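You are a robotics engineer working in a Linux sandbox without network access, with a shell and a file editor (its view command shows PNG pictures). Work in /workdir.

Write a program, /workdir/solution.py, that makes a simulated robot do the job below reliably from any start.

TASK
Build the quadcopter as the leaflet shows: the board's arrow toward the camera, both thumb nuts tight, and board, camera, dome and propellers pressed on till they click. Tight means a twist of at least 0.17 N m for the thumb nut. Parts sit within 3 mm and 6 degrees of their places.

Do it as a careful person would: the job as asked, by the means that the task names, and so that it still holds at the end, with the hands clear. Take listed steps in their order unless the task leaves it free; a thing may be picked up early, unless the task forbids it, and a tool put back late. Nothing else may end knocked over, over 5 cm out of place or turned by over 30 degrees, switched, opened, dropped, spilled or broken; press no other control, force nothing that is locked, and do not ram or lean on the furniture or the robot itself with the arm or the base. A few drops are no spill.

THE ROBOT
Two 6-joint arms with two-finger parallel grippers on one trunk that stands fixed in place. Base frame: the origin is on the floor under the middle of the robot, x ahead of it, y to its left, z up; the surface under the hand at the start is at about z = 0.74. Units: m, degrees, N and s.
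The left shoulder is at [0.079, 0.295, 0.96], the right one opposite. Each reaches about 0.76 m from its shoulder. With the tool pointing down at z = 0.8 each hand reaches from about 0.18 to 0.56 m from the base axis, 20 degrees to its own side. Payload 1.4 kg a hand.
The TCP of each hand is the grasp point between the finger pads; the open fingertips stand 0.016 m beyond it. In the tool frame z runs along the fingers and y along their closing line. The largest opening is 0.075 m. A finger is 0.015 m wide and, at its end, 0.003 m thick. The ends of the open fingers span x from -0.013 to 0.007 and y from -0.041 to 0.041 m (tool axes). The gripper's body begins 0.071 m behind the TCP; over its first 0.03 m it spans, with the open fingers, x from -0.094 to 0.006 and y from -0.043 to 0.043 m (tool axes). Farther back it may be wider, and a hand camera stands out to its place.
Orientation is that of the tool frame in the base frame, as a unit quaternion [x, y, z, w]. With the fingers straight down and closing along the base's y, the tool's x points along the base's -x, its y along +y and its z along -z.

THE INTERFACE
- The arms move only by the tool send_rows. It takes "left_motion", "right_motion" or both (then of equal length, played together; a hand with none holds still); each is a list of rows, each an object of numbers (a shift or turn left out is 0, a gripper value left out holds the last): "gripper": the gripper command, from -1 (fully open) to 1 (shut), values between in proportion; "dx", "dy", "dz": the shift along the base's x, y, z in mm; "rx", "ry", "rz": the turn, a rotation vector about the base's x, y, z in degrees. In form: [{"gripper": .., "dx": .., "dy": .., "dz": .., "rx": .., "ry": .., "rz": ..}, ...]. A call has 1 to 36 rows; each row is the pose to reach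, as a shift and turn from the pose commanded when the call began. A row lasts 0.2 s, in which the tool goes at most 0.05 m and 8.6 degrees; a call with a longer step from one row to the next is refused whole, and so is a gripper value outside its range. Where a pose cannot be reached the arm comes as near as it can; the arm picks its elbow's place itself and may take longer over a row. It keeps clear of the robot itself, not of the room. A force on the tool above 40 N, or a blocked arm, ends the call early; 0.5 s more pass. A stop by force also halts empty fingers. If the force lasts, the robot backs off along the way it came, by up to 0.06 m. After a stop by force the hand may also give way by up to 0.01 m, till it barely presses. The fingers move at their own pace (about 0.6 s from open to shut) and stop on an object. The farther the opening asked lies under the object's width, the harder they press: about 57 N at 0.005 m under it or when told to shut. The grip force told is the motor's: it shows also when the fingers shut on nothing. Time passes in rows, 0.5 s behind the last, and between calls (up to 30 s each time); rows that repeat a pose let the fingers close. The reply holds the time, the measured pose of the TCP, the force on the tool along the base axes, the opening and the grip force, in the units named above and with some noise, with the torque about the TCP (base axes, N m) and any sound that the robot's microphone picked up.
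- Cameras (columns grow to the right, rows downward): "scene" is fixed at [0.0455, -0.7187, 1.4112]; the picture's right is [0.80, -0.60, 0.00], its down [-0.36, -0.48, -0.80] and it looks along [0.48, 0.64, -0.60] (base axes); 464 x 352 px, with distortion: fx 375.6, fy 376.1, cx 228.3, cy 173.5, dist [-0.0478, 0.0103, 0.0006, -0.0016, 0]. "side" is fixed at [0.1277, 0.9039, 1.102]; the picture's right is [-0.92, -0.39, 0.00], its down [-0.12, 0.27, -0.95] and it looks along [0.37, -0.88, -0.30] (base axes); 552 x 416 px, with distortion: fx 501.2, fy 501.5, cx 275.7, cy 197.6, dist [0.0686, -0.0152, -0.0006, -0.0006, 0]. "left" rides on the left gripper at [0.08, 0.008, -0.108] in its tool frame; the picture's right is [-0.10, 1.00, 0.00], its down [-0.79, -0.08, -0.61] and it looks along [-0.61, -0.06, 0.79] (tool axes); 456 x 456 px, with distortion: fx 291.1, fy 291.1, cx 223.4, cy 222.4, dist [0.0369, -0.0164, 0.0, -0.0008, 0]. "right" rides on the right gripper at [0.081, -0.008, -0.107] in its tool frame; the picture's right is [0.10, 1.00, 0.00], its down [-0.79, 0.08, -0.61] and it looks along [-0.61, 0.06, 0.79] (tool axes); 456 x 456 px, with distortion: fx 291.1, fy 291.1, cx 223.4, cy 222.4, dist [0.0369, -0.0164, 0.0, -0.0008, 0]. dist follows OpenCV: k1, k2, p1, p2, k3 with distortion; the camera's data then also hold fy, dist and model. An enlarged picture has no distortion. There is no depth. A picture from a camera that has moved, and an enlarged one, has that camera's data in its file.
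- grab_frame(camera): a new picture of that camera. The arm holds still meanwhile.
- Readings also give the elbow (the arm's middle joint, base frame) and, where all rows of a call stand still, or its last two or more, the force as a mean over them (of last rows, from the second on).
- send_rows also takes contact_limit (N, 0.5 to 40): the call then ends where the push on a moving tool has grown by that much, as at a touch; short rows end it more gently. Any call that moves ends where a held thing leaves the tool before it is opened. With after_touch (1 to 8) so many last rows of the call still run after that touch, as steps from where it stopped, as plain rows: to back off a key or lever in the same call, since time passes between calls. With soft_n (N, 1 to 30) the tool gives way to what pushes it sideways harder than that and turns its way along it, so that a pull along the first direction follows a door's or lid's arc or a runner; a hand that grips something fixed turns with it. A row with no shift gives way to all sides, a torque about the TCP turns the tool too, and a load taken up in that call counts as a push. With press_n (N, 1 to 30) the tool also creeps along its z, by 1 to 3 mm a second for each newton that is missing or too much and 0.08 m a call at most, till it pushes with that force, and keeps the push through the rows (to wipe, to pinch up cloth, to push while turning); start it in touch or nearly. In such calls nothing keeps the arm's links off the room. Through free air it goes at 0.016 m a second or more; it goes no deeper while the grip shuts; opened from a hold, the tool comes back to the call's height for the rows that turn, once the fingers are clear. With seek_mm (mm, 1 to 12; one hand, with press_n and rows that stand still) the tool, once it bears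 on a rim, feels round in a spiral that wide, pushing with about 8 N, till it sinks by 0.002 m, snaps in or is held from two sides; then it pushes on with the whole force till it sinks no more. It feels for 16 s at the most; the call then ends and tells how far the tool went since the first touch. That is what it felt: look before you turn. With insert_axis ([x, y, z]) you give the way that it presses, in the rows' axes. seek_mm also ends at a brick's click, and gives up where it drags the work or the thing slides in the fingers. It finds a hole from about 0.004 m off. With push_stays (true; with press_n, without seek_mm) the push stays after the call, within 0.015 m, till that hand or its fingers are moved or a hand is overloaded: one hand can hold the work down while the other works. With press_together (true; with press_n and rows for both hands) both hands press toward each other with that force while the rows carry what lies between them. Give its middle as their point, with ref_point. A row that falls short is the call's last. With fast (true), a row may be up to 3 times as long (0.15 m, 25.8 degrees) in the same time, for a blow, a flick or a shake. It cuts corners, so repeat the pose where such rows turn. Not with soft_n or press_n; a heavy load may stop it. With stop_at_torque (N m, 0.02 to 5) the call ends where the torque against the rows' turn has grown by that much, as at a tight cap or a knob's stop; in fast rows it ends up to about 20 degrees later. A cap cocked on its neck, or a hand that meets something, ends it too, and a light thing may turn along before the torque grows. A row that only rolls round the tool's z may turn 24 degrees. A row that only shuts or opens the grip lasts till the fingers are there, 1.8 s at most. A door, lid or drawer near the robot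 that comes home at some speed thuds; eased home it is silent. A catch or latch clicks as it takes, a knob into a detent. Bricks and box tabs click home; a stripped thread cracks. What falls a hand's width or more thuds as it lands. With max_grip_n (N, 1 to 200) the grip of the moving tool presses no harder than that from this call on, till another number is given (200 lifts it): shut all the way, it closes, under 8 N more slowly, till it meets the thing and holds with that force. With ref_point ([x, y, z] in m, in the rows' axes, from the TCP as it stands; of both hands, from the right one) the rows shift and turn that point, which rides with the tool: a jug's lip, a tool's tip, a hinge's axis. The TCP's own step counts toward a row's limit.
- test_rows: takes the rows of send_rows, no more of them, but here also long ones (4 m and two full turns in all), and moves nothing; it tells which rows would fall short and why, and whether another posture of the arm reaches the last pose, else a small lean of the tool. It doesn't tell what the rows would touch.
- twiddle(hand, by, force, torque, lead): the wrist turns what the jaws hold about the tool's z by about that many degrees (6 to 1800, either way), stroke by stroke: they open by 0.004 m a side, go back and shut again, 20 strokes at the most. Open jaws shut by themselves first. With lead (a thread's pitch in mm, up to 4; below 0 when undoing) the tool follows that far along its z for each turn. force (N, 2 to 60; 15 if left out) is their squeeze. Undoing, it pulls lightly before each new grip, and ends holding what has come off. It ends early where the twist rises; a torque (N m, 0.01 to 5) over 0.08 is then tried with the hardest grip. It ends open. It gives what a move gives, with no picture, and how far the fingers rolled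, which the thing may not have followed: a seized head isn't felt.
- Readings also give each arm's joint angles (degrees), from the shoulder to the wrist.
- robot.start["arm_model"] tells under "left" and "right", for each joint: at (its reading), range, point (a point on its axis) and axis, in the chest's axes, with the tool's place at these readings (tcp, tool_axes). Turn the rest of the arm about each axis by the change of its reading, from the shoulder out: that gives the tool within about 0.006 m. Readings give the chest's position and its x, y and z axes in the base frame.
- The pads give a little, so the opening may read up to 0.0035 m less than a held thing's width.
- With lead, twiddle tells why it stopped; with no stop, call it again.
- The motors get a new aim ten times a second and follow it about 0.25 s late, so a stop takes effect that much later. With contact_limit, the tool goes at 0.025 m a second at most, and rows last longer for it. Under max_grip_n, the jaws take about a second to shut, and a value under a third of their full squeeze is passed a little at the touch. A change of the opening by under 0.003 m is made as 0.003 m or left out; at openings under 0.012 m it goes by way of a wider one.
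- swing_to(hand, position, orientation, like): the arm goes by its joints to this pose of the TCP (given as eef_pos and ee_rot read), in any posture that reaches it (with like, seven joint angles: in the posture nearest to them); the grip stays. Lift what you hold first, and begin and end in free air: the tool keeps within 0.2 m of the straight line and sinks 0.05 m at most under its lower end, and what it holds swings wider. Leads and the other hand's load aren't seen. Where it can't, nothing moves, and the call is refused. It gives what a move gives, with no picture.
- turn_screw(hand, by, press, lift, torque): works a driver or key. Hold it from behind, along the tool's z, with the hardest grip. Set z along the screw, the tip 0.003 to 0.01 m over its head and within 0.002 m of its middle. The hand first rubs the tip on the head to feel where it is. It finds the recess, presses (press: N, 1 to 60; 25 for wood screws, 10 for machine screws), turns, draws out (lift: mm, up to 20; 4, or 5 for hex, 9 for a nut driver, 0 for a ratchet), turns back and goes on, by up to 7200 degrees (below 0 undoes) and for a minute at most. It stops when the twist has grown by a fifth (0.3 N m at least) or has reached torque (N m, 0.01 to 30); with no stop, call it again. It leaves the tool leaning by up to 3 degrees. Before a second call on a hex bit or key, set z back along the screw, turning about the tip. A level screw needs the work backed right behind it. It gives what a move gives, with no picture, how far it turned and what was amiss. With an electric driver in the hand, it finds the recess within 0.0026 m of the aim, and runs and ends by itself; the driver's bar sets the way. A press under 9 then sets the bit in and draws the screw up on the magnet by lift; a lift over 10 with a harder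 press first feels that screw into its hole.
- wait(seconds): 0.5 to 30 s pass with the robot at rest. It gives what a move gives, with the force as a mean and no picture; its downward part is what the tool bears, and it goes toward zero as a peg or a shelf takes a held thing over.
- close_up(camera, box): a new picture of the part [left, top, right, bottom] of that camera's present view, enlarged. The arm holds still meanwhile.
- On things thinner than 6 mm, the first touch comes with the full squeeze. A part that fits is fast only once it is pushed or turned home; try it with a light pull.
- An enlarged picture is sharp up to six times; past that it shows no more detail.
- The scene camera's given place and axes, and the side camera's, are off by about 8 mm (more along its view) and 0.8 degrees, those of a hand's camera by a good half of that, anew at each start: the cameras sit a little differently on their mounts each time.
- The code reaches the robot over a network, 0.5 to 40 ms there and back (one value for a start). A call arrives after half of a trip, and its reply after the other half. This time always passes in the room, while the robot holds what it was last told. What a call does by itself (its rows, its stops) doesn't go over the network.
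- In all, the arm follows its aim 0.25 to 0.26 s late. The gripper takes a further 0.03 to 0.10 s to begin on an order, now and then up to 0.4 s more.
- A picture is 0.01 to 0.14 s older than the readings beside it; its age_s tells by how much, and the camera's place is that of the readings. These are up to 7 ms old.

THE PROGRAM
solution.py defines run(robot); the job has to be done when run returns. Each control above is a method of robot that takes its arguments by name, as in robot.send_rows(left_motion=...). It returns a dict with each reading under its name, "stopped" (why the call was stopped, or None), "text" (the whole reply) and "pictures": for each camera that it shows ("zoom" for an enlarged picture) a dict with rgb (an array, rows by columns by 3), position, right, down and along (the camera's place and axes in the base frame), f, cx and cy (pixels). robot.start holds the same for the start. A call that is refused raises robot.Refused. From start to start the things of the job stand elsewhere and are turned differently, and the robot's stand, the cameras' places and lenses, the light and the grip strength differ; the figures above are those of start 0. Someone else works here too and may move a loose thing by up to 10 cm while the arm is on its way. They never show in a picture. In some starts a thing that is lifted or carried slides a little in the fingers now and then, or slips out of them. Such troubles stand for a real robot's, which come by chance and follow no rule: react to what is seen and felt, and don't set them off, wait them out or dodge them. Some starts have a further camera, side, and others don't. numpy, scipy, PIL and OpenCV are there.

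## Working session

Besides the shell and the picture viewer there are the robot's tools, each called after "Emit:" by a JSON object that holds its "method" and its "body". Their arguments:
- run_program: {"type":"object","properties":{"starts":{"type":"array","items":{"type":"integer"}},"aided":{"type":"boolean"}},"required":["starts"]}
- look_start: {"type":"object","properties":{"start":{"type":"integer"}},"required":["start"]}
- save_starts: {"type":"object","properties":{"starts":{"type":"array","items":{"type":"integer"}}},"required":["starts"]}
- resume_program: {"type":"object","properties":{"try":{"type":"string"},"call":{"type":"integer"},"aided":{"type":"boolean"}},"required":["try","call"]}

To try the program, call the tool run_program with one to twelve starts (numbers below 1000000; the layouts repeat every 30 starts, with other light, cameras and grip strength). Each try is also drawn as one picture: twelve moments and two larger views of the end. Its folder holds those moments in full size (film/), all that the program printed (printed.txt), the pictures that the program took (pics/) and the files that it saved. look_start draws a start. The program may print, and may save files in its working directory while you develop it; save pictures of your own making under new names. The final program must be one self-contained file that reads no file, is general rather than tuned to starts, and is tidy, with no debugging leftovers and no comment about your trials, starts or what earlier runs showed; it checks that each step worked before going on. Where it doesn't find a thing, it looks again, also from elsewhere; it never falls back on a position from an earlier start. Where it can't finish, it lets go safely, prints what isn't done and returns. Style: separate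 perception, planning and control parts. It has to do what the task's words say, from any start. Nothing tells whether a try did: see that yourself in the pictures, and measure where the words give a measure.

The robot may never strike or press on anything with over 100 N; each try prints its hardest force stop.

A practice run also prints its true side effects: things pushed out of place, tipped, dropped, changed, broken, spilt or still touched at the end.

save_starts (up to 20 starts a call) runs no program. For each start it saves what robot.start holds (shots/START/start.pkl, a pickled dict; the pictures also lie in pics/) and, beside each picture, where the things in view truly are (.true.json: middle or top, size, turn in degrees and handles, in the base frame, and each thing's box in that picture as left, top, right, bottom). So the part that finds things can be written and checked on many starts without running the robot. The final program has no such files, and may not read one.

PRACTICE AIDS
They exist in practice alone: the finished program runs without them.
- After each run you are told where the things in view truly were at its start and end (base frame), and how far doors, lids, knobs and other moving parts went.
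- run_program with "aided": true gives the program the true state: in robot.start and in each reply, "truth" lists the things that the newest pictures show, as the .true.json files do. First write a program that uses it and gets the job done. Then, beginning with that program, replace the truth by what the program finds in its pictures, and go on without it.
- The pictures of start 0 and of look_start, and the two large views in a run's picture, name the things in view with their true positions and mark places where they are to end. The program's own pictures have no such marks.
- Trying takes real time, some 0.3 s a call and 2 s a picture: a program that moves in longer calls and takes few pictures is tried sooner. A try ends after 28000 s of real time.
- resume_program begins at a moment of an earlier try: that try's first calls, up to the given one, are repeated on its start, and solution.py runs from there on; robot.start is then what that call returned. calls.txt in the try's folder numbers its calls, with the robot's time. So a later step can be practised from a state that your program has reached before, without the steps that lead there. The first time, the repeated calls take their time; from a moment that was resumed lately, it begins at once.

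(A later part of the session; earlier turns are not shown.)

```bash
cd /workdir; cat src/d_fit.py src/e_kin.py src/f_belief.py
```

```text
# ======================================================================================
# Perception: fitting models to pictures
# ======================================================================================


class View:
    """A picture without distortion, as brightness and colour relative to the table top."""

    MARGIN = 25

    def __init__(self, picture, white):
        rgb = picture['rgb']
        self.f, self.centre = float(picture['f']), np.array([picture['cx'], picture['cy']], float)
        self.size = np.array(rgb.shape[1::-1])
        if np.any(picture.get('dist', 0)):
            lens = np.array([[self.f, 0, self.centre[0]], [0, picture['fy'], self.centre[1]], [0, 0, 1]])
            ideal = np.array([[self.f, 0, self.centre[0]], [0, self.f, self.centre[1]], [0, 0, 1]])
            maps = cv2.initUndistortRectifyMap(lens, np.asarray(picture['dist'], float), None, ideal,
                                               tuple(self.size), cv2.CV_32FC1)
            rgb = cv2.remap(rgb, *maps, cv2.INTER_CUBIC, borderMode=cv2.BORDER_REPLICATE)
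        self.rgb = rgb.astype(np.float32) / np.asarray(white, np.float32)
        self.features = self.rgb @ TO_FEATURE.T
        self._smooth, self._fields = {}, {}

    def pixels(self, points):
        return points[..., :2] / np.maximum(points[..., 2:], 0.005) * self.f + self.centre

    def rays(self, pixels):
        return (np.asarray(pixels, float) - self.centre) / self.f

    def holds(self, pixels, margin=0.0):
        return np.all((pixels >= margin) & (pixels <= self.size - 1 - margin), axis=-1)

    def smooth(self, sigma):
        if sigma not in self._smooth:
            self._smooth[sigma] = cv2.GaussianBlur(self.features, (0, 0), sigma)
        return self._smooth[sigma]

    def field(self, shrink):
        """Softly normalised gradients of the shrunk picture (along x, along y, by doubled angle), with a margin."""
        if shrink not in self._fields:
            image = self.smooth(0.3 + 0.7 * shrink)[::shrink, ::shrink]
            gx, gy = (cv2.Sobel(image, cv2.CV_32F, a, 1 - a) / 8 / (image[..., :1] + 0.25) for a in (1, 0))
            xx, yy, xy = (gx * gx).sum(axis=2), (gy * gy).sum(axis=2), (gx * gy).sum(axis=2)
            scale = np.sqrt(xx + yy + 0.02 ** 2)[..., None]
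            field = np.dstack([gx / scale, gy / scale, np.dstack([xx - yy, 2 * xy]) / scale ** 2])
            self._fields[shrink] = np.pad(field, ((self.MARGIN,) * 2, (self.MARGIN,) * 2, (0, 0)))
        return self._fields[shrink]


class Outline:
    """Points on the edges of a model that a view should show, with the change of colour expected across each."""

    def __init__(self, view, model, T, others=(), spacing=5.0, margin=2.0):
        seen = apply(T, model.corners)
        facing = model.normals @ inv(T)[:3, 3] > model.offsets
        a, b = facing[model.edges[:, 2]], facing[model.edges[:, 3]]
        edge = np.nonzero(((a != b) | (a & b & model.crease)) & (seen[model.edges[:, :2], 2].min(axis=1) > 0.02))[0]
        ends = view.pixels(seen[model.edges[edge, :2]])
        spans = np.linalg.norm(ends[:, 1] - ends[:, 0], axis=1)
        total = np.r_[0, np.cumsum(spans)]
        at = np.arange(spacing / 2, total[-1], spacing)
        k = np.searchsorted(total, at) - 1
        share = ((at - total[k]) / spans[k])[:, None]
        along = (ends[k, 1] - ends[k, 0]) / spans[k, None]
        normals, edge = np.c_[-along[:, 1], along[:, 0]], edge[k]
        points = model.corners[model.edges[edge, 0]] * (1 - share) + model.corners[model.edges[edge, 1]] * share
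        seen = apply(T, points)
        pixels = view.pixels(seen)
        keep = np.nonzero(view.holds(pixels, margin))[0]
        n, own = len(keep), seen[keep, 2]
        sides = np.vstack([pixels[keep] - 1.2 * normals[keep], pixels[keep] + 1.2 * normals[keep]])
        depth, body, feature, normal = cast_all([(model, T), *others], view.rays(sides))
        slack = 0.6 * MM + 4 * own / view.f
        near = np.minimum(depth[:n], depth[n:])
        change = feature[n:] - feature[:n]
        contrast = np.linalg.norm(change, axis=1)
        shaped = (np.sum(normal[:n] * normal[n:], axis=1) < 0.88) | (np.abs(depth[:n] - depth[n:]) > 2 * slack)
        shown = ((np.abs(near - own) < slack) & (np.where(depth[:n] < depth[n:], body[:n], body[n:]) == 0)
                 & ((contrast > 0.05) | shaped))
        keep, contrast, change = keep[shown], contrast[shown], change[shown]
        self.points, self.normals, self.edge, self.share = points[keep], normals[keep], edge[keep], share[keep]
        self.signed = contrast > 0.4
        self.change = unit(change) * self.signed[:, None]
        self.weights = np.where(self.signed, 1.0, 0.4)

    def __len__(self):
        return len(self.points)

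    def slopes(self, view, T):
        """How far each point moves across its edge (pixels) for a twist of the model in its own frame."""
        seen = apply(T, self.points)
        across = np.c_[self.normals, -np.sum(self.normals * seen[:, :2], axis=1) / seen[:, 2]] * view.f / seen[:, 2:]
        across = across @ T[:3, :3]
        return np.c_[across, np.cross(self.points, across)]

    def search(self, view, T, reach, most=3):
        """Offsets (pixels) and strengths of the likeliest edges that lie across each point."""
        sigma = 0.8 if reach < 9 else 1.2
        steps = np.arange(-math.ceil(reach) - 2, math.ceil(reach) + 3, dtype=np.float32)
        pixels = view.pixels(apply(T, self.points))
        lines = pixels[:, None] + steps[None, :, None] * self.normals[:, None]
        along = np.c_[self.normals[:, 1], -self.normals[:, 0]][:, None]
        profile = sum(cv2.remap(view.smooth(sigma), (lines + k * along).astype(np.float32), None, cv2.INTER_LINEAR,
                                borderMode=cv2.BORDER_REPLICATE) for k in (-1.5, 0, 1.5)) / 3
        slope = (profile[:, 2:] - profile[:, :-2]) / 2
        rise = np.where(self.signed[:, None], np.einsum('nkc,nc->nk', slope, self.change), np.linalg.norm(slope, axis=2))
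        left, middle, right = rise[:, :-2], rise[:, 1:-1], rise[:, 2:]
        strength = np.where((middle > left) & (middle >= right), np.maximum(middle, 0), 0) / (profile[:, 2:-2, 0] + 0.25)
        offsets = steps[2:-2] + 0.5 * (left - right) / np.minimum(left - 2 * middle + right, -1e-9)
        best = np.argsort(-strength, axis=1)[:, :most]
        strength = np.take_along_axis(strength, best, axis=1)
        half = np.where(self.signed, 0.045, 0.018)[:, None]
        return (np.where(strength > 0, np.take_along_axis(offsets, best, axis=1), 0.0),
                strength ** 2 / (strength ** 2 + half ** 2))

    def correlate(self, view, T, shrink, reach):
        """How well the outline matches the view at each shift of up to reach pixels, in steps of shrink."""
        r, field = min(math.ceil(reach / shrink), view.MARGIN - 1), view.field(shrink)
        spots = np.rint(view.pixels(apply(T, self.points)) / shrink).astype(int) + view.MARGIN - r
        nx, ny = self.normals[:, :1], self.normals[:, 1:]
        plain = (self.weights * ~self.signed)[:, None]
        wanted = np.c_[self.change * nx, self.change * ny, (nx * nx - ny * ny) * plain, 2 * nx * ny * plain]
        scores = sum(field[row:row + 2 * r + 1, column:column + 2 * r + 1] @ values
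                     for (column, row), values in zip(spots, wanted.astype(np.float32)))
        return scores / self.weights.sum()


class Fit:
    """A model's pose in the camera, the share of its edges that were found there, and their number.

    What the picture alone says is kept as the curvature (information) and the slope (pull) of its log-likelihood.
    """

    def __init__(self, T, score=0.0, count=0.0, information=np.zeros((6, 6)), pull=np.zeros(6)):
        self.T, self.score, self.count, self.information, self.pull = T, score, count, information, pull


def refine(views, model, T, covariance, others=(), reaches=(12, 6, 3), prior=None):
    """Moves the model until its edges lie on those of the views, which share one camera pose."""
    prior, stiffness = T if prior is None else prior, np.linalg.inv(covariance)
    fit = Fit(T)
    for reach in reaches:
        found = []
        for view in views:
            outline = Outline(view, model, T, others, spacing=6.0 if reach > 4 else 4.0)
            if len(outline):
                found.append((outline.slopes(view, T), *outline.search(view, T, reach), outline.weights))
        if not found:
            return Fit(T)
        slopes, offsets, strengths, weights = (np.concatenate(column) for column in zip(*found))
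        away, step = twist_of(inv(prior) @ T), np.zeros(6)
        trust = min(0.5, 60 / weights.sum())
        for sigma in np.geomspace(0.6 * reach, max(0.7, 0.12 * reach), 9):
            misses = offsets - (slopes @ step)[:, None]
            likely = strengths * np.exp(-0.5 * (misses / sigma) ** 2)
            belief = likely / (likely.sum(axis=1, keepdims=True) + 0.15) * weights[:, None] * trust / min(sigma, 2) ** 2
            normal = (slopes * belief.sum(axis=1, keepdims=True)).T @ slopes + stiffness
            step = np.linalg.solve(normal, slopes.T @ (belief * offsets).sum(axis=1) - stiffness @ away)
        T = T @ twist(step)
        misses = offsets - (slopes @ step)[:, None]
        matched = (strengths * np.exp(-0.5 * (misses / 1.5) ** 2)).max(axis=1)
        fit = Fit(T, float(weights @ matched / weights.sum()), float(weights.sum()), normal - stiffness,
                  stiffness @ (away + step))
    return fit


def shift_into_place(view, model, T, others, reach):
    """Tries the model at all shifts of up to reach pixels; gives the best pose and how well it matches."""
    shrink = int(np.clip(round(reach / 20), 1, 4))
    outline = Outline(view, model, T, others, spacing=2.0 + 1.5 * shrink)
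    if len(outline) < 8:
        return T, 0.0
    scores = outline.correlate(view, T, shrink, reach)
    row, column = np.unravel_index(np.argmax(scores), scores.shape)
    middle = apply(T, outline.points).mean(axis=0)
    goal = view.pixels(middle) + (np.array([column, row]) - len(scores) // 2) * shrink
    return pose(turn(np.cross(unit(middle), unit(np.r_[view.rays(goal), 1])))) @ T, float(scores[row, column])
# ======================================================================================
# Perception: where the arms truly are
# ======================================================================================

HANDS = ('left', 'right')
TABLE = 0.74
DOWN = np.diag([-1.0, 1.0, -1.0])


def aimed(position, heading, tilt=0.0):
    """A tool pose with the camera behind the fingers as seen along heading, and the fingers tilted that way."""
    return pose(rz(heading) @ ry(-tilt) @ DOWN, position)


def raised(T, height):
    return pose(None, (0, 0, height)) @ T


class Linkage:
    """One arm as yaw, shoulder, elbow, wrist pitch, wrist lean and roll, all in degrees."""

    def __init__(self, model, chest):
        points, tcp = np.array(model['point']) + chest, np.array(model['tcp']) + chest
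        axes, at = np.array(model['tool_axes']), model['at']
        self.foot = np.r_[points[0, :2], points[1, 2]]
        self.inset = length(points[1, :2] - points[0, :2])
        self.upper, self.fore = length(points[3] - points[1]), length(points[4] - points[3])
        self.crook = at[1] + at[3] - math.degrees(math.acos((points[4, 2] - points[3, 2]) / self.fore))
        self.neck = length(np.cross(points[5] - points[4], model['axis'][5]))
        wrist = points[5] + np.dot(points[4] - points[5], model['axis'][5]) * np.array(model['axis'][5])
        self.wrist = axes @ (wrist - tcp) * (1, 0, 1)

    def frames(self, q):
        """The pose of the TCP, and a point and the axis of each joint."""
        R = rz(q[0])
        p = self.foot + R[:, 0] * self.inset
        joints = [(self.foot, R[:, 2])]
        for angle, link in ((q[1], self.upper), (q[1] + q[2] - self.crook, self.fore), (q[1] + q[2] + q[3], self.neck)):
            joints.append((p, R[:, 1]))
            p = p + (R @ ry(angle))[:, 2] * link
        R = R @ ry(q[1] + q[2] + q[3])
        joints.append((p, R[:, 0]))
        R = R @ rx(q[4])
        joints.append((p, R[:, 2]))
        R = R @ rz(q[5])
        return pose(R, p - R @ self.wrist), np.array(joints)

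    def solve(self, T):
        """Joint angles for a pose of the TCP, or for an array of poses; out of reach the elbow is straight."""
        R = T[..., :3, :3]
        wrist = T[..., :3, 3] + R @ self.wrist - self.foot
        yaw = np.arctan2(wrist[..., 1], wrist[..., 0])
        c, s = np.cos(yaw)[..., None], np.sin(yaw)[..., None]
        ahead, across = c * R[..., 0, :] + s * R[..., 1, :], c * R[..., 1, :] - s * R[..., 0, :]
        pitch = np.arctan2(ahead[..., 2], R[..., 2, 2]) % (2 * math.pi)
        out = np.hypot(wrist[..., 0], wrist[..., 1]) - self.inset - self.neck * np.sin(pitch)
        up = wrist[..., 2] - self.neck * np.cos(pitch)
        cosine = np.clip((out ** 2 + up ** 2 - self.upper ** 2 - self.fore ** 2) / (2 * self.upper * self.fore), -1, 1)
        bend = np.arccos(cosine)
        shoulder = np.arctan2(out, up) - np.arctan2(self.fore * np.sin(bend), self.upper + self.fore * cosine)
        elbow = bend + self.crook * DEG
        lean, roll = -np.arcsin(np.clip(across[..., 2], -1, 1)), np.arctan2(across[..., 0], across[..., 1])
        return np.degrees(np.stack([yaw, shoulder, elbow, pitch - shoulder - elbow, lean, roll], axis=-1))

    def loads(self, q):
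        """Gravity's torque on each joint (N m)."""
        T, joints = self.frames(q)
        masses = [(joints[2, 0], 1.0, 1), (joints[3, 0], 0.8, 2), (joints[4, 0], 0.4, 3),
                  (apply(T, (-0.03, 0, -0.1)), 0.9, 5)]
        torques = np.zeros(6)
        for centre, mass, last in masses:
            levers, axes = centre - joints[:last + 1, 0], joints[:last + 1, 1]
            torques[:last + 1] += 9.81 * mass * (levers[:, 0] * axes[:, 1] - levers[:, 1] * axes[:, 0])
        return torques


class Gauge:
    """Maps between an arm's readings and its true pose, given an estimate of its errors.

    The errors are: its foot's pose, the zeros of five joints, the sag of four, the tool's pose, and the passing play.
    """

    FOOT, ZEROS, SAG, TOOL, PLAY = slice(0, 6), slice(6, 11), slice(11, 15), slice(15, 21), slice(21, 27)
    USUAL = np.r_[np.zeros(11), np.array([0.03, 0.05, 0.37, 1.05]) * DEG, np.zeros(12)]
    DOUBT = np.r_[np.array([12, 12, 7]) * MM, np.array([1, 1, 1, 1, 1, 3, 3, 3, 0.05, 0.07, 0.15, 0.3]) * DEG,
                  np.full(3, 1.5 * MM), np.full(3, 0.5 * DEG), np.full(3, 0.5 * MM), np.full(3, 0.1 * DEG)]

    def __init__(self, linkage):
        self.linkage, self.error = linkage, self.USUAL.copy()

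    def _ends(self):
        foot = pose(None, self.linkage.foot)
        return foot @ twist(self.error[self.FOOT]) @ inv(foot), twist(self.error[self.TOOL] + self.error[self.PLAY])

    def _sag(self, loads):
        return np.r_[0, self.error[self.SAG] * loads[1:5], 0] / DEG

    def _zeros(self):
        return np.r_[0, self.error[self.ZEROS]] / DEG

    def truly(self, q):
        """The true pose at the read joint angles, and its twist (tool frame) for each error."""
        loads, (foot, tool) = self.linkage.loads(q), self._ends()
        T, joints = self.linkage.frames(q + self._zeros() + self._sag(loads))
        turns = np.c_[np.cross(joints[:, 1], T[:3, 3] - joints[:, 0]) @ T[:3, :3], joints[:, 1] @ T[:3, :3]].T
        slopes = np.hstack([adjoint(inv(T) @ pose(None, self.linkage.foot)), turns[:, 1:], turns[:, 1:5] * loads[1:5],
                            np.eye(6), np.eye(6)])
        return foot @ T @ tool, slopes

    def _solve(self, T):
        foot, tool = self._ends()
        return self.linkage.solve(inv(foot) @ T @ inv(tool))

    def joints(self, T):
        """The joint angles to be read when the tool truly is at T."""
        q = self._solve(T) - self._zeros()
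        return q - self._sag(self.linkage.loads(q))

    def margin(self, T):
        """Degrees left to the nearest joint limit at each pose, with a nearly straight elbow counted as one."""
        true = self._solve(T)
        q = true - self._zeros()
        return np.min([np.minimum(true[..., 2], q[..., 2]) - self.linkage.crook - 10, 168 - q[..., 2], q[..., 1] + 35,
                       86 - np.abs(q[..., 3]), 75 - np.abs(q[..., 4]), 115 - np.abs(q[..., 5])], axis=0)
# ======================================================================================
# Perception: what is believed about the parts and the arms
# ======================================================================================

SOLIDS = {'hub': hub_solids, 'camera': camera_solids, 'board': board_solids, 'arm': arm_solids, 'plate': plate_solids,
          'nut': nut_solids, 'guard': guard_solids, 'prop': prop_solids, 'battery': battery_solids, 'dome': dome_solids}
KIT = [('hub', 'grey', 1), ('plate', 'black', 1), ('battery', 'teal', 1), ('arm', 'red', 2), ('arm', 'white', 2),
       ('guard', 'yellow', 4), ('prop', 'blue', 2), ('prop', 'orange', 2), ('board', 'green', 1), ('camera', 'red', 1),
       ('nut', 'purple', 2), ('dome', 'white', 1)]
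# The turn after which a part looks the same again; 0 for round ones.
PERIODS = {'plate': 180, 'battery': 180, 'prop': 180, 'nut': 0, 'dome': 0}


class Part:
    """A piece of the kit. It is 'unseen', 'loose' on the table, 'held' by a hand, or 'mounted' on another part."""

    def __init__(self, kind, colour):
        self.kind, self.colour, self.period = kind, colour, PERIODS.get(kind, 360)
        self.model = Model(SOLIDS[kind](colour))
        self.state, self.parent, self.local = 'unseen', None, None

    def __str__(self):
        return f'{self.colour} {self.kind}'

    @property
    def T(self):
        return self.local if self.parent is None else self.parent.T @ self.local

    def rides_on(self, other):
        return self.parent is other or (isinstance(self.parent, Part) and self.parent.rides_on(other))


class Belief:
    """A Kalman filter over both arms' errors and over each part's shift and turn on what carries it."""

    def __init__(self, hands, parts):
        sizes = [len(Gauge.DOUBT)] * len(hands) + [3] * len(parts)
        ends = np.cumsum(sizes)
        self.span = {thing: np.arange(end - size, end) for thing, size, end in zip([*hands, *parts], sizes, ends)}
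        self.P = np.diag(np.r_[np.tile(Gauge.DOUBT, len(hands)), np.zeros(3 * len(parts))] ** 2)
        self.last = {hand: hand.angles for hand in hands}

    def forget(self, part, shift_mm, turn_deg):
        """Drops what is known of a part's place, but for the given doubt."""
        self.P[self.span[part], :] = self.P[:, self.span[part]] = 0
        self.doubt(part, shift_mm, turn_deg)

    def doubt(self, part, shift_mm, turn_deg):
        span = self.span[part]
        self.P[span, span] += np.array([shift_mm * MM, shift_mm * MM, turn_deg * DEG]) ** 2

    def note_move(self, hand):
        """Lets the passing part of an arm's error fade as its joints move."""
        travel = length(hand.angles - self.last[hand])
        if travel > 0.05:
            kept, play = 0.85 * math.exp(-travel / 20), self.span[hand][Gauge.PLAY]
            hand.gauge.error[Gauge.PLAY] *= kept
            self.P[play, :] *= kept
            self.P[:, play] *= kept
            self.P[play, play] += (1 - kept ** 2) * Gauge.DOUBT[Gauge.PLAY] ** 2
            self.P[self.span[hand], self.span[hand]] += (0.01 * Gauge.DOUBT) ** 2 * min(1.0, travel / 30)
            self.last[hand] = hand.angles

    def _slopes(self, hand, part):
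        """A part's pose in a hand's camera, and its twist there for each entry of the state."""
        tool, arm = hand.gauge.truly(hand.angles)
        T, slopes, link = part.T, np.zeros((6, len(self.P))), part
        slopes[:, self.span[hand]] = -adjoint(inv(T) @ tool) @ arm
        while link is not None:
            slopes[:, self.span[link]] = adjoint(inv(T) @ link.T @ pose(link.local[:3, :3].T))[:, [0, 1, 5]]
            link = link.parent
        return inv(tool @ hand.mount) @ T, slopes

    def expect(self, hand, part):
        """Where a hand's camera should see a part, and the covariance of that."""
        T, slopes = self._slopes(hand, part)
        return T, slopes @ self.P @ slopes.T + spread(0.3, 0.3)

    def _weigh(self, hand, part, fit):
        T, slopes = self._slopes(hand, part)
        covariance = np.linalg.inv(fit.information + np.linalg.inv(spread(100, 60)))
        miss = twist_of(inv(T) @ fit.T) + covariance @ fit.pull
        noise = 4 * covariance + spread(0.25, (0.4, 0.4, 0.3 if part.period else 180))
        return miss, slopes, slopes @ self.P @ slopes.T + noise

    def surprise(self, hand, part, fit):
        """The squared Mahalanobis distance of a fit from what was expected."""
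        miss, _, total = self._weigh(hand, part, fit)
        return float(miss @ np.linalg.solve(total, miss))

    def update(self, hand, part, fit):
        miss, slopes, total = self._weigh(hand, part, fit)
        total = total * max(1.0, miss @ np.linalg.solve(total, miss) / 12)
        gain = np.linalg.solve(total, slopes @ self.P).T
        step, shrink = gain @ miss, gain @ slopes @ self.P
        self.P -= (shrink + shrink.T) / 2
        for thing, span in self.span.items():
            if not isinstance(thing, Part):
                thing.gauge.error += step[span]
            elif thing.state in ('loose', 'mounted'):
                dx, dy, yaw = step[span]
                thing.local = pose(turn([0, 0, yaw]) @ thing.local[:3, :3], thing.local[:3, 3] + (dx, dy, 0))
```

```bash
cd /workdir; cat src/g_scene.py
```

```text
# ======================================================================================
# Perception: finding and following the parts
# ======================================================================================

HUES = ('red', 'orange', 'yellow', 'green', 'teal', 'blue', 'purple')
# What gives a part away: the pixels' class, their middle on the part and their radius (mm), and their least area (cm²).
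TELLTALES = {'grey hub': ('dark', (0, 0, 10), 65, 45), 'black plate': ('dark', (0, 0, 8), 45, 25),
             'teal battery': ('teal', (0, 0, 25), 40, 7), 'red arm': ('red', (-20, 0, 18), 55, 6),
             'white arm': ('dark', (0, 0, 33), 16, 0.4), 'yellow guard': ('yellow', (16, 0, 10), 55, 3),
             'blue prop': ('blue', (0, 0, 7), 50, 2.5), 'orange prop': ('orange', (0, 0, 7), 50, 2.5),
             'green board': ('green', (0, 0, 10), 22, 2.5), 'red camera': ('red', (0, 0, 18), 15, 1.3),
             'purple nut': ('purple', (0, 0, 18), 14, 1), 'white dome': ('faint', (0, 0, 8), 26, 0.8)}
# The map of the table: its cells' size and their middles, with rows along x and columns along y.
CELL = 4 * MM
GRID = np.stack(np.meshgrid(np.arange(0.1, 0.86, CELL), np.arange(-0.76, 0.76, CELL), [TABLE], indexing='ij'),
                axis=-1)[:, :, 0].astype(np.float32)
# The share of a model's edges that must show in a picture, to find a part and to follow one.
FOUND, FOLLOWED = 0.62, 0.5


def white_of(rgb):
    """The table top's colour, from a picture that is mostly of the table."""
    pixels = rgb[:300:3, ::3].reshape(-1, 3).astype(float)
    brightness = pixels.sum(axis=1)
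    return np.median(pixels[brightness > np.percentile(brightness, 75)], axis=0)


def colour_masks(view):
    """Which pixels have each of the kit's hues, which are dark, which look like the table, and its faint edges."""
    features = view.smooth(0.8)
    chroma = np.linalg.norm(features[..., 1:], axis=2) / (features[..., 0] + 0.08)
    hues = unit((np.array([COLOURS[hue] for hue in HUES]) @ TO_FEATURE.T)[:, 1:])
    nearest = np.argmax(features[..., 1:] @ hues.T, axis=2)
    masks = {hue: (nearest == k) & (chroma > 0.55) for k, hue in enumerate(HUES)}
    masks['dark'] = (chroma <= 0.55) & (features[..., 0] < 0.5)
    masks['table'] = (chroma < 0.16) & (features[..., 0] > 0.55)
    steepness = np.hypot(*(cv2.Sobel(view.smooth(1.2)[..., 0], cv2.CV_32F, a, 1 - a) / 8 for a in (0, 1)))
    masks['faint'] = (steepness > 0.014) & (cv2.erode(masks['table'].astype(np.uint8), np.ones((3, 3))) > 0)
    return masks


def disc(radius):
    return cv2.getStructuringElement(cv2.MORPH_ELLIPSE, (2 * radius + 1,) * 2)


def silhouette(view, bodies, grow=0):
    mask = np.zeros(view.size[::-1], np.uint8)
    for model, T in bodies:
        pixels = np.clip(view.pixels(apply(T, model.corners)), -5000, 5000).round().astype(np.int32)
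        for hull in model.hulls(pixels):
            cv2.fillConvexPoly(mask, cv2.convexHull(hull), 1)
    return cv2.dilate(mask, disc(grow)) > 0


def frame_of(view, model, T):
    """The corners of the pixel box round a model."""
    pixels = view.pixels(apply(T, model.corners))
    return pixels.min(axis=0), pixels.max(axis=0)


def colour_match(view, model, T, others):
    """The share of a model's visible surface that has about the colour it should have, and the share in view."""
    low, high = frame_of(view, model, T)
    xs, ys = (np.linspace(a, b, 28) for a, b in zip(low, high))
    pixels = np.stack(np.meshgrid(xs, ys), axis=-1).reshape(-1, 2)
    own = np.isfinite(model.cast(T, view.rays(pixels))[0])
    pixels = pixels[own & view.holds(pixels)]
    _, body, expected, _ = cast_all([(model, T), *others], view.rays(pixels))
    if np.sum(body == 0) < 5:
        return 0.0, 0.0
    column, row = pixels[body == 0].round().astype(int).T
    found, expected = view.smooth(0.8)[row, column], expected[body == 0]
    tints = [f[:, 1:] / (f[:, :1] + 0.15) for f in (found, expected)]
    alike = np.linalg.norm(tints[0] - tints[1], axis=1) < 0.25 + 0.5 * np.linalg.norm(tints[1], axis=1)
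    ratio = (found[:, 0] + 0.1) / (expected[:, 0] + 0.1)
    return float(np.mean(alike & (ratio > 0.5) & (ratio < 1.9))), float(len(found) / own.sum())


def from_above(view, camera, masks, height):
    """Masks of a view laid on the map, as if all that they show were at one height over the table."""
    seen = apply(inv(camera), GRID + (0, 0, height))
    pixels = np.where((np.linalg.norm(seen, axis=2) < 0.62)[..., None], view.pixels(seen), -9).astype(np.float32)
    return cv2.remap(np.dstack(masks).astype(np.float32), pixels, None, cv2.INTER_LINEAR)


class Scene:
    """Keeps track of the kit's parts through the pictures of the hand cameras."""

    def __init__(self, hands):
        self.hands = hands
        self.parts = [Part(kind, colour) for kind, colour, count in KIT for _ in range(count)]
        self.hub, self.belief, self.glimpses = self.parts[0], Belief(hands, self.parts), []

    def those(self, state=None, kind=None, colour=None):
        return [part for part in self.parts if state in (None, part.state) and kind in (None, part.kind)
                and colour in (None, part.colour)]

    def whole(self, part):
        """The model of a part with all that is mounted on it."""
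        return part.model.joined([(p.model, inv(part.T) @ p.T) for p in self.parts if p.rides_on(part)])

    def calibrate(self, hand):
        """Finds the table's colour in a hand's camera, and where that camera truly sits, from the fingers in it."""
        picture = hand.picture()
        hand.white = white_of(picture['rgb'])
        views = [View(picture, hand.white), View(hand.picture([88, 130, 368, 410]), hand.white)]
        fingers, told, carry = gripper_model(hand.opening), inv(hand.told_mount), adjoint(hand.told_mount)
        T = shift_into_place(views[0], fingers, told, [], 36)[0]
        fit = refine(views, fingers, T, carry @ spread(4, 0.3) @ carry.T, (), (12, 12, 6, 3), told)
        log('calibrate', hand.name, fit.score, twist_of(told @ inv(fit.T)) / U, hand.white)
        if fit.score > FOUND:
            hand.mount = inv(fit.T)
        return fit.score > FOUND

    def _around(self, hand, view, without=(), riders=False):
        """The gripper and the parts that may show in a view, as models with their poses in the camera."""
        bodies, to_camera = [(gripper_model(hand.opening), inv(hand.mount))], inv(hand.T @ hand.mount)
        for part in self.parts:
            left_out = any(part is other or (riders and part.rides_on(other)) for other in without)
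            if part.state != 'unseen' and not left_out and not (part.rides_on(self.hub) and self.hub.state == 'unseen'):
                T = to_camera @ part.T
                low, high = frame_of(view, part.model, T)
                if T[2, 3] > 0.02 and np.all(high > 0) and np.all(low < view.size):
                    bodies.append((part.model, T))
        return bodies

    def _view(self, hand):
        hand.view = View(hand.picture(), hand.white)
        self.belief.note_move(hand)
        return hand.view

    def _zoom(self, hand, model, T, least=0.1):
        """An enlarged view, at least that many metres wide, of a model that is at T in a hand's camera."""
        low, high = (np.clip(corner, 0, hand.view.size) for corner in frame_of(hand.view, model, T))
        side = int(np.clip(max(*(high - low) + 24, least * hand.view.f / T[2, 3]), 76, hand.view.size.min()))
        left, top = np.clip((low + high - side) / 2, 0, hand.view.size - side).astype(int).tolist()
        view = View(hand.picture([left, top, left + side, top + side]), hand.white)
        self.belief.note_move(hand)
        return view

    def look(self, hand):
        """Takes a picture, follows the loose parts in it, and searches it for those that are missing."""
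        view = self._view(hand)
        eye = (hand.T @ hand.mount)[:3, 3]
        for part in sorted(self.those('loose'), key=lambda p: length(p.T[:3, 3] - eye)):
            self._follow(hand, view, part)
        masks = colour_masks(view)
        for kind, colour, _ in KIT:
            for part in self.those('unseen', kind, colour):
                if not any(self._try(hand, view, part, spot) for spot in self._seeds(hand, view, part, masks)):
                    break
        if self.hub.parent is None and not self.those('mounted'):
            vote = np.where(masks['table'], 1, -1) * ~silhouette(view, self._around(hand, view), 5)
            self.glimpses.append((hand, hand.angles, vote.astype(np.int8)))
        show(self, hand, view, 'look')

    def inspect(self, hand, part):
        """Looks closely at a loose or mounted part; true if it is about where it was thought to be."""
        view = self._zoom(hand, self.whole(part), self.belief.expect(hand, part)[0])
        found = self._follow(hand, view, part)
        show(self, hand, view, 'inspect')
        return found

    def _follow(self, hand, view, part):
        """Fits a part near its expected place; one that is clearly not there counts as unseen again."""
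        model, (T, covariance) = self.whole(part), self.belief.expect(hand, part)
        low, high = frame_of(view, model, T)
        if T[2, 3] < 0.02 or length(T[:3, 3]) > 0.6 or np.any(high < 0) or np.any(low > view.size):
            return False
        others, scale = self._around(hand, view, [part], riders=True), view.f / T[2, 3]
        share = colour_match(view, model, T, others)[1]
        if share < 0.2 and len(Outline(view, model, T, others)) < 100:
            return False
        reach = 3 * math.sqrt(np.linalg.eigvalsh(covariance[:3, :3])[-1]) * scale
        start = shift_into_place(view, model, T, others, reach)[0] if reach > 7 else T
        fit = refine([view], model, start, 2 * covariance, others, (8, 5, 3), T)
        log('follow', hand.name, part, share, reach, fit.score, fit.count, self.belief.surprise(hand, part, fit), twist_of(inv(T) @ fit.T) / U)
        if fit.count < 10:
            return False
        if fit.score < FOUND or self.belief.surprise(hand, part, fit) > 25:
            yaws = (-14, -7, 0, 7, 14) if part.period else (0,)
            start = max((shift_into_place(view, model, T @ place(yaw=yaw), others, reach + 12 * MM * scale)
                         for yaw in yaws), key=lambda trial: trial[1])[0]
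            moved = refine([view], model, start, covariance + spread((10, 10, 0.3), (0.3, 0.3, 10)), others, (10, 6, 3), T)
            log('moved?', moved.score, twist_of(inv(T) @ moved.T) / U)
            if share > 0.4 and moved.score > max(FOUND, fit.score + (0.05 if fit.score < FOUND else -0.03)):
                self.belief.doubt(part, 10, 10)
                fit = moved
        if fit.score > FOLLOWED and self.belief.surprise(hand, part, fit) < 40:
            self.belief.update(hand, part, fit)
            return True
        if part.state == 'loose' and share > 0.6 and length(T[:3, 3]) < 0.45:
            log('LOST', part)
            part.state = 'unseen'
        return False

    def _seeds(self, hand, view, part, masks):
        """Places on the table where pixels that no known thing explains suggest a part, the likeliest first."""
        name, point, radius, least = TELLTALES[str(part)]
        unexplained = ~silhouette(view, self._around(hand, view), 5 if name == 'faint' else 3)
        layers = from_above(view, hand.T @ hand.mount, [masks[name] & unexplained, masks['table'] & unexplained,
                                                        unexplained], point[2] * MM)
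        sigma = 0.6 * radius * MM / CELL
        area = cv2.GaussianBlur(layers[..., 0], (0, 0), sigma) * 2 * math.pi * (100 * sigma * CELL) ** 2
        round_about = cv2.blur(layers, (int(2 * (radius + 25) * MM / CELL),) * 2)
        peaks = ((area == cv2.dilate(area, np.ones((int(sigma) * 2 + 1,) * 2))) & (area > least)
                 & (round_about[..., 1] > 0.25 * round_about[..., 2]))
        return GRID[peaks][np.argsort(-area[peaks])] + (0, 0, point[2] * MM)

    def _try(self, hand, view, part, spot):
        """Tests whether a missing part stands at a spot, at any yaw, and confirms that in an enlarged picture."""
        others, camera, model = self._around(hand, view), hand.T @ hand.mount, self.whole(part)
        _, point, radius, _ = TELLTALES[str(part)]
        reach = (0.35 * radius + 9) * MM * view.f / apply(inv(camera), spot)[2]
        starts = (inv(camera) @ place(*spot, yaw) @ pose(None, -np.array(point) * MM)
                  for yaw in np.arange(0, part.period or 1, 15))
        trials = sorted((shift_into_place(view, model, T, others[:1], reach) for T in starts), key=lambda t: -t[1])
        if trials[0][1] < 0.28:
            return False
        last, fits = part.local, []
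        for T, _ in trials[:3]:
            part.local = place(*(camera @ T)[:2, 3], TABLE, yaw_of(camera @ T))
            self.belief.forget(part, 15, 10)
            prior, covariance = self.belief.expect(hand, part)
            fits.append((refine([view], model, T, covariance, others, (10, 6, 3), prior), part.local, prior, covariance))
        fit, part.local, prior, covariance = max(fits, key=lambda entry: entry[0].score)
        colour, share = colour_match(view, model, fit.T, others)
        log('try', hand.name, part, (camera @ fit.T)[:3, 3] * 100, yaw_of(camera @ fit.T), trials[0][1], fit.score, fit.count, colour, share)
        if fit.score > 0.56 and colour > 0.4 and share > (0.8 if part.colour == 'white' else 0.55):
            zoom = self._zoom(hand, model, fit.T)
            fit = refine([zoom], model, fit.T, covariance, others, (12, 8, 5, 3), prior)
            log('confirm', part, fit.score, fit.count, colour_match(zoom, model, fit.T, others), self.belief.surprise(hand, part, fit))
            show(self, hand, zoom, 'confirm', [(model, fit.T)])
            if fit.score > FOUND and self.belief.surprise(hand, part, fit) < 25:
                part.state = 'loose'
                self.belief.update(hand, part, fit)
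                return True
        part.local = last
        return False

    def inspect_held(self, hand, target=None):
        """Fits the held part in the fingers, and what it is to go on in the same picture; true if they are there."""
        part = hand.held
        model, T, taken = self.whole(part), inv(hand.mount) @ part.local, inv(hand.mount) @ hand.taken
        view = self._zoom(hand, model, T, 0.1 if target is None else 0.12)
        others = self._around(hand, view, [part], riders=True)
        fit = refine([view], model, T, spread((1, 1, 0.3), (1, 1, 3)), others, (12, 8, 5, 3), taken)
        free = refine([view], model, fit.T, spread(4, 6), others, (12, 8, 5, 3))
        if free.score < FOUND:
            start = shift_into_place(view, model, T, others, 10 * MM * view.f / T[2, 3])[0]
            free = max(free, refine([view], model, start, spread(6, 10), others, (24, 16, 10, 5, 3), T),
                       key=lambda f: f.score)
        log('held', part, fit.score, fit.count, twist_of(inv(taken) @ fit.T) / U, 'free', free.score, twist_of(inv(taken) @ free.T) / U)
        if free.score > max(FOLLOWED, fit.score + 0.06):
            fit, hand.taken = free, hand.mount @ free.T
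        if fit.score > FOLLOWED:
            part.local = hand.mount @ fit.T
        found = fit.score > FOLLOWED and (target is None or self._follow(hand, view, target))
        show(self, hand, view, 'held')
        return found

    def misfit(self, hand, part, seat):
        """How a mounted part lies off its seat, as a twist; None if it can't be made out."""
        T = self.belief.expect(hand, part)[0]
        view = self._zoom(hand, part.model, T, 0.12)
        self._follow(hand, view, self.hub)
        T = self.belief.expect(hand, part)[0]
        fit = refine([view], part.model, T, spread((0.7, 0.7, 3), (3, 3, 5)), self._around(hand, view, [part]), (16, 10, 5, 3))
        off = twist_of(inv(self.belief.expect(hand, part.parent)[0] @ seat) @ fit.T)
        log('misfit', part, fit.score, fit.count, off / U)
        show(self, hand, view, 'seat')
        return off if fit.score > FOLLOWED else None

    def bare_table(self):
        """The cells of the map that mostly showed as table top, or on which a part lies."""
        votes = sum(from_above(hand.view, hand.gauge.truly(angles)[0] @ hand.mount, [vote], 0)
                    for hand, angles, vote in self.glimpses)
        bare = (votes > 0.3).astype(np.uint8)
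        for part in self.those('loose'):
            cells = np.rint((apply(part.T, part.model.corners) - GRID[0, 0])[:, 1::-1] / CELL).astype(np.int32)
            cv2.fillConvexPoly(bare, cv2.convexHull(cells), 1)
        bare = cv2.morphologyEx(cv2.morphologyEx(bare, cv2.MORPH_CLOSE, disc(4)), cv2.MORPH_OPEN, disc(6))
        _, labels, stats, _ = cv2.connectedComponentsWithStats(bare)
        return labels == 1 + np.argmax(stats[1:, cv2.CC_STAT_AREA])
```

```bash
cd /workdir; cat src/h_plan.py src/i_hand.py
```

```text
# ======================================================================================
# Planning: grips, room for the gripper, and places on the table
# ======================================================================================

ANY = tuple(range(0, 360, 15))
TILTS = (-10, 0, 8, 16, 24, 32, 40, 48)
# Where a part may be pinched: the middle and the fingertips' height (mm), the width (mm), the headings, and a cost.
HOLDS = {
    'hub': [((0, MAST_AT, 30), 11.8, ANY, 0)],
    'camera': [((0, 0, 7), 22, (90, 270), 0)],
    'board': [((0, 0, 3.5), 36, (0, 90, 180, 270), 0)],
    'arm': [((-52, 0, 13), 16, (0, 180), 0), ((0, 0, 26.5), 27.9, ANY, 0.5)],
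    'plate': [((0, 0, 7), 44.2, (90, 270), 0)],
    'nut': [((0, 0, 9), 24.6, ANY, 0)],
    'guard': [((0, 0, 2.5), 39.2, ANY, 0), ((0, 0, 6.5), 39.2, ANY, 1.5)],
    'prop': [((0, 0, 3), 15, ANY, 0), ((0, 0, 9.8), 15, ANY, 3)],
    'battery': [((0, 0, 15), 36.7, (90, 270), 0)],
    'dome': [((0, 0, 2.5), 34.1, ANY, 0)],
}
PINCH = np.array([1, 0, 10]) * MM
FINGERTIP = np.array([(6.8, 0, 15), (5.1, 0, 16), (-3.3, 0, 16), (-5.4, 0, 15)]) * MM
WIDE = 0.075
# The room left beside each finger when taking a part, and when letting it go.
TAKE_GAP, LEAVE_GAP = 6 * MM, 4 * MM


def gripper_points():
    """Points along the edges of the shut gripper and of its camera, and how each moves with the opening."""
    model = Model([Solid(solid.rings, solid.colour) for solid in gripper_solids(0) + [box(74, 103, -20, 20, -137, -105, 'black')]])
    points, slides = [], []
    for a, b in model.edges[:, :2]:
        solid = np.searchsorted(model.first_corner, a, side='right') - 1
        hull, ends = model.hulls(model.corners)[solid], model.corners[[a, b]]
        finger, count = abs(hull[:, 1].mean()) > 0.5 * MM and np.ptp(hull[:, 1]) < 30 * MM, length(ends[1] - ends[0])
        points.append(np.linspace(*ends, int(count / (4 * MM if ends[0, 2] > -30 * MM else 10 * MM)) + 2))
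        slides.append(np.full(len(points[-1]), np.sign(hull[:, 1].mean()) / 2 if finger else 0.0))
    points, slides = np.vstack(points), np.concatenate(slides)
    keep = np.unique(np.c_[np.rint(points / (2 * MM)), slides], axis=0, return_index=True)[1]
    return points[keep], np.outer(slides[keep], (0, 1, 0))


GRIPPER_POINTS, GRIPPER_SLIDES = gripper_points()


def gripper_cloud(tools, openings):
    """The gripper's points at each of many tool poses."""
    points = GRIPPER_POINTS + GRIPPER_SLIDES * np.reshape(openings, (-1, 1, 1))
    return points @ tools[:, :3, :3].transpose(0, 2, 1) + tools[:, None, :3, 3]


class Relief:
    """The heights of some bodies on a grid: what is met by anything that comes straight down."""

    def __init__(self, bodies, corner, size, cell, floor):
        self.corner, self.cell = np.array(corner[:2]), cell
        self.heights = np.full([int(s / cell) for s in size], floor, np.float32)
        hulls = [hull for model, T in bodies for hull in model.hulls(apply(T, model.corners))]
        for hull in sorted(hulls, key=lambda h: h[:, 2].max()):
            cells = np.rint((hull[:, :2] - self.corner)[:, ::-1] / cell * 16).astype(np.int32)
            cv2.fillConvexPoly(self.heights, cv2.convexHull(cells), float(hull[:, 2].max()), shift=4)

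    @classmethod
    def of_table(cls, bodies):
        return cls(bodies, GRID[0, 0], np.array(GRID.shape[:2]) * CELL + 1e-6, CELL / 2, TABLE - 3 * MM)

    def grown(self, by):
        wider = copy.copy(self)
        wider.heights = cv2.dilate(self.heights, disc(round(by / self.cell)))
        return wider

    def under(self, points):
        cells = np.rint((points[..., :2] - self.corner) / self.cell).astype(int)
        return self.heights[tuple(np.clip(cells[..., k], 0, self.heights.shape[k] - 1) for k in (0, 1))]

    def clearance(self, clouds):
        return (clouds[..., 2] - self.under(clouds)).min(axis=-1)


class Grips:
    """All ways to hold one kind of part: tool poses in its frame, with their widths, tilts and costs."""

    def __init__(self, part):
        rows = []
        for (point, width, headings, cost), tilt in itertools.product(HOLDS[part.kind], TILTS):
            for heading in headings:
                R = aimed((0, 0, 0), heading, tilt)[:3, :3]
                offset = np.r_[(R @ PINCH)[:2], (FINGERTIP @ R[2]).min()]
                rows.append((pose(R, np.array(point) * MM - offset), width * MM, tilt, cost + abs(tilt) / 12 + (tilt < 0)))
        tools, widths, tilts, costs = (np.array(column) for column in zip(*rows))
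        own = Relief([(part.model, np.eye(4))], (-0.12, -0.12), (0.24, 0.24), 0.5 * MM, -1.0).grown(1.5 * MM)
        fits = np.all([own.clearance(gripper_cloud(tools, widths + 2 * gap)) > 1 * MM for gap in (3 * MM, TAKE_GAP)], axis=0)
        self.tools, self.widths, self.tilts, self.costs = tools[fits], widths[fits], tilts[fits], costs[fits]


class Room:
    """Rates tool poses by the arm's reach and by how near the gripper comes to things."""

    def __init__(self, bodies, unknown):
        self.relief = Relief.of_table(bodies)
        self.margins = [self.relief.grown(by * MM) for by in (2, 6, 10)]
        self.unknown = unknown

    def costs(self, hand, tools, openings):
        """The cost of coming straight down to each pose; infinite where that can't be done."""
        tools, openings = tools.reshape(-1, 4, 4), np.broadcast_to(openings, tools.shape[:-2]).ravel()
        margin = np.minimum(hand.gauge.margin(tools), hand.gauge.margin(raised(tools, 0.07)))
        costs, within = np.full(len(tools), np.inf), np.nonzero(margin > 0)[0]
        clouds = gripper_cloud(tools[within], openings[within])
        tight = [relief.clearance(clouds) < 2 * MM for relief in self.margins]
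        trunk = np.any((clouds[..., 0] < 0.15) & (np.abs(clouds[..., 1]) < 0.2), axis=1)
        unknown = np.mean(clouds[..., 2] < self.unknown.under(clouds), axis=1)
        roll = np.abs(hand.linkage.solve(tools[within])[:, 5])
        costs[within] = np.where(tight[0] | trunk, np.inf, 2.5 * tight[1] + tight[2] + 8 * np.sqrt(unknown)
                                 + 0.15 * np.maximum(12 - margin[within], 0) + (roll / 110) ** 2)
        return costs


class Move:
    """Which hand takes which part with which grip, and the pose that it brings it to."""

    def __init__(self, cost, hand, part, tool, width, goal):
        self.cost, self.hand, self.part, self.tool, self.width, self.goal = cost, hand, part, tool, width, goal


class Planner:
    def __init__(self, scene):
        self.scene, self.site = scene, None
        self.grips = {part.kind: Grips(part) for part in {p.kind: p for p in scene.parts}.values()}
        self.survey()

    def survey(self):
        """Notes where the table is known to be bare; anything else may be a thing that stands on it."""
        self.unknown = Relief([], GRID[0, 0], np.array(GRID.shape[:2]) * CELL + 1e-6, CELL, 0)
        self.unknown.heights[~self.scene.bare_table()] = TABLE + 0.13

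    def room(self, without=None):
        parts = [p for p in self.scene.parts if p.state in ('loose', 'mounted') and p is not without]
        return Room([(p.model, p.T) for p in parts if not p.rides_on(without) or without is None], self.unknown)

    def _takes(self, room, part):
        grips = self.grips[part.kind]
        return {hand: grips.costs + room.costs(hand, part.T @ grips.tools, grips.widths + 2 * TAKE_GAP)
                for hand in self.scene.hands}

    def direct(self, part, goals, steepest):
        """The best move of a part to any of some poses, with the tool tilted by no more than steepest; or None."""
        room, grips, best = self.room(part), self.grips[part.kind], None
        for hand, takes in self._takes(room, part).items():
            usable = np.nonzero(np.isfinite(takes) & (np.abs(grips.tilts) <= steepest))[0]
            usable = usable[np.argsort(takes[usable])[:60]]
            for goal in goals if len(usable) else ():
                costs = takes[usable] + room.costs(hand, goal @ grips.tools[usable], grips.widths[usable] + 2 * LEAVE_GAP)
                k = usable[np.argmin(costs)]
                if costs.min() < (best.cost if best else np.inf):
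                    best = Move(costs.min(), hand, part, grips.tools[k], grips.widths[k], goal)
        return best

    def _footprint(self, part):
        return np.unique(np.rint(part.model.corners[:, :2] / (6 * MM)), axis=0) * 6 * MM

    def zone(self, site, radius=None):
        """A relief of the room that the quadcopter needs at a site; with a radius, of that for the hub alone."""
        solids = [prism(circle(0, 0, radius or 105), 0, 90, 'grey')]
        if radius is None:
            solids += [prism(circle(REACH, 0, 72), 0, 90, 'grey').turned(yaw) for yaw in ARM_COLOURS]
        return Relief.of_table([(Model(solids), site)])

    def in_zone(self, zone):
        return [part for part in self.scene.those('loose') if part.kind != 'hub'
                and zone.under(apply(part.T, part.model.corners)).max() > TABLE]

    def choose_site(self):
        """A place for the hub, near the robot with its mast away from it, for which little must be cleared."""
        def cost(site):
            pods = apply(site, [(x * MM, y * MM, 0) for x, y in circle(0, 0, REACH + 30, 4, 45)])
            return (len(self.in_zone(self.zone(site))) + len(self.in_zone(self.zone(site, 95))) + 20 * abs(site[1, 3])
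                    + 20 * site[0, 3] + 5 * np.sum(self.unknown.under(pods) > TABLE))

        self.site = min((place(x, y, TABLE, -90) for x in (0.355, 0.365, 0.375, 0.385, 0.4)
                         for y in (-0.04, -0.02, 0, 0.02, 0.04)), key=cost)
        return self.site

    def aside(self, part, goals=(), steepest=0):
        """The best move of a part to a free place off the site, from which it can then go on to one of the goals."""
        room, grips = self.room(part), self.grips[part.kind]
        taken = (room.relief.heights > TABLE) | (self.zone(self.site).heights > TABLE)
        taken |= cv2.resize(self.unknown.heights, taken.shape[::-1], interpolation=cv2.INTER_NEAREST) > TABLE
        space = copy.copy(room.relief)
        space.heights = cv2.distanceTransform((~taken).astype(np.uint8), cv2.DIST_L2, 3) * space.cell
        spots = np.array([place(x, y, TABLE, yaw) for x in np.arange(0.23, 0.57, 0.02) for y in np.arange(-0.5, 0.5, 0.02)
                          if space.under(np.array([x, y])) > 0.02 for yaw in range(0, 360, 30 if part.period else 360)])
        if not len(spots):
            return None
        outline = np.vstack([self._footprint(part) * share for share in (0.5, 1)])
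        gaps = space.under(outline @ spots[:, :2, :2].transpose(0, 2, 1) + spots[:, None, :2, 3]).min(axis=1)
        crowding = 60 * np.maximum(0.035 - gaps, 0) + 2 * np.linalg.norm(spots[:, :2, 3] - part.T[:2, 3], axis=1)
        onward = {hand: np.min([np.where(np.abs(grips.tilts) <= steepest, grips.costs, np.inf) + room.costs(
            hand, goal @ grips.tools, grips.widths + 2 * LEAVE_GAP) for goal in goals], axis=0) if len(goals)
            else grips.costs for hand in self.scene.hands}
        takes, best = self._takes(room, part), None
        for index in [i for i in np.argsort(crowding) if gaps[i] > 0.008][:400]:
            cost, hand, k = self._cheapest(room, grips, spots[index], takes, LEAVE_GAP)
            cost += crowding[index]
            if cost < (best.cost if best else np.inf):
                cost += self._cheapest(room, grips, spots[index], onward, TAKE_GAP)[0]
                if cost < (best.cost if best else np.inf):
                    best = Move(cost, hand, part, grips.tools[k], grips.widths[k], spots[index])
        return best

    @staticmethod
    def _cheapest(room, grips, T, other_costs, gap):
        """The cost, hand and grip that suit a part at T best, given what each costs elsewhere."""
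        options = []
        for hand, before in other_costs.items():
            ks = np.argsort(np.where(hand.gauge.margin(T @ grips.tools) > 0, before, np.inf))[:8]
            total = before[ks] + room.costs(hand, T @ grips.tools[ks], grips.widths[ks] + 2 * gap)
            options.append((total.min(), hand, ks[np.argmin(total)]))
        return min(options, key=lambda option: option[0])
# ======================================================================================
# Control: moving one hand
# ======================================================================================

def camera_pose(picture):
    u, _, vt = np.linalg.svd(np.array([picture['right'], picture['down'], picture['along']], float).T)
    return pose(u @ vt, picture['position'])


class Hand:
    """Moves one tool through true poses, allowing for the arm's errors and for its joints' friction."""

    def __init__(self, robot, name):
        self.robot, self.name, self.side = robot, name, 1 if name == 'left' else -1
        self.linkage = Linkage(robot.start['arm_model'][name], np.array(robot.start['chest position']))
        self.gauge = Gauge(self.linkage)
        self.friction, self.bias = np.array([0.15, 0.34, 0.15, 0.15, 0.2, 0.22]), np.zeros(6)
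        self.held, self.taken = None, None
        self._note(robot.start)
        self.command, self.in_step = self.read, False
        self.told_mount = inv(self.read) @ camera_pose(robot.start['pictures'][name])
        self.mount, self.white, self.view = self.told_mount, None, None

    def _note(self, reply):
        self.reply, self.opening = reply, reply[self.name + '_width']
        self.read = pose(Rotation.from_quat(reply[self.name + '_ee_rot']).as_matrix(), reply[self.name + '_eef_pos'])
        return reply

    @property
    def angles(self):
        return self.linkage.solve(self.read)

    @property
    def T(self):
        return self.gauge.truly(self.angles)[0]

    def picture(self, box=None):
        """A picture of this hand's camera, enlarged if a box is given; it also tells the pose as read."""
        if box is None:
            picture = self.robot.grab_frame(camera=self.name)['pictures'][self.name]
        else:
            picture = self.robot.close_up(camera=self.name, box=box)['pictures']['zoom']
        self.read = camera_pose(picture) @ inv(self.told_mount)
        return picture

    def _rows(self, commands, step):
        """Splits a path of commanded poses into steps that are short enough."""
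        before = self.command
        for T in commands:
            shift, swing = T[:3, 3] - before[:3, 3], turn_of(T[:3, :3] @ before[:3, :3].T)
            n = max(1, math.ceil(length(shift) / step), math.ceil(length(swing) / (8.3 * DEG)))
            yield from (pose(turn(swing * k / n) @ before[:3, :3], before[:3, 3] + shift * k / n)
                        for k in range(1, n + 1))
            before = T

    def _send(self, commands, opening=None, **options):
        rows = []
        for T in commands:
            values = np.r_[(T[:3, 3] - self.command[:3, 3]) / MM, turn_of(T[:3, :3] @ self.command[:3, :3].T) / DEG]
            rows.append(dict(zip(('dx', 'dy', 'dz', 'rx', 'ry', 'rz'), values.round(3).tolist())))
            if opening is not None:
                rows[-1]['gripper'] = float(np.clip(1 - 2 * opening / WIDE, -1, 1))
        reply = self._note(self.robot.send_rows(**{self.name + '_motion': rows}, **options))
        self.command = commands[-1]
        log('rows', self.name, len(rows), options, reply)
        if reply['stopped'] or 'press_n' in options:
            self.command, self.in_step = self.read, False
        return reply

    def get_in_step(self):
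        """Makes the commanded pose a known one again; for free air only."""
        if not self.in_step:
            T = self.read
            self._note(self.robot.swing_to(hand=self.name, position=T[:3, 3].tolist(),
                                           orientation=Rotation.from_matrix(T[:3, :3]).as_quat().tolist(),
                                           like=self.reply[self.name + '_joint angles']))
            self.command, self.in_step = T, True

    def follow(self, poses, step=0.045, opening=None, free=True, **options):
        """Goes through true poses, by at most step a row; false if the move was stopped."""
        before, lead, commands = self.angles, np.zeros(6), []
        for T in poses:
            q = self.gauge.joints(T)
            lead = np.clip(lead + (q - before) / 0.15, -1, 1)
            commands.append(self.linkage.frames(q + self.bias + lead * self.friction)[0])
            before = q
        rows = list(self._rows(commands, step))
        while rows:
            turned = [length(turn_of(T[:3, :3] @ self.command[:3, :3].T)) > 160 * DEG for T in rows[:36]]
            n = turned.index(True) if any(turned) else len(turned)
            if self._send(rows[:n], opening, **options)['stopped']:
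                return False
            rows = rows[n:]
        if free and self.in_step:
            miss = np.clip(before - self.angles, -0.4, 0.4)
            self.bias = np.clip(self.bias + 0.15 * miss, -1.5, 1.5)
            self.friction = np.clip(self.friction + 0.1 * miss * lead, 0.03, 1.0)
        return True

    def line(self, goal, step=0.03, **options):
        """Goes to a pose along a straight line."""
        start = self.T
        shift, swing = goal[:3, 3] - start[:3, 3], turn_of(goal[:3, :3] @ start[:3, :3].T)
        n = max(1, math.ceil(length(shift) / step))
        return self.follow([pose(turn(swing * k / n) @ start[:3, :3], start[:3, 3] + shift * k / n)
                            for k in range(1, n + 1)], **options)

    def sweep(self, goal):
        """Poses on the way to a goal, as the joints would go there."""
        start, end = self.angles, self.gauge.joints(goal)
        poses = [self.gauge.truly(start + (end - start) * s)[0] for s in np.linspace(0, 1, 5)]
        n = 4 * max(max(length(b[:3, 3] - a[:3, 3]) / 0.043, length(turn_of(b[:3, :3] @ a[:3, :3].T)) / (7.6 * DEG))
                    for a, b in zip(poses, poses[1:]))
        return [self.gauge.truly(start + (end - start) * s)[0] for s in np.linspace(0, 1, math.ceil(n) + 2)[1:]]

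    def set_opening(self, opening):
        return self._send([self.command], opening)
```

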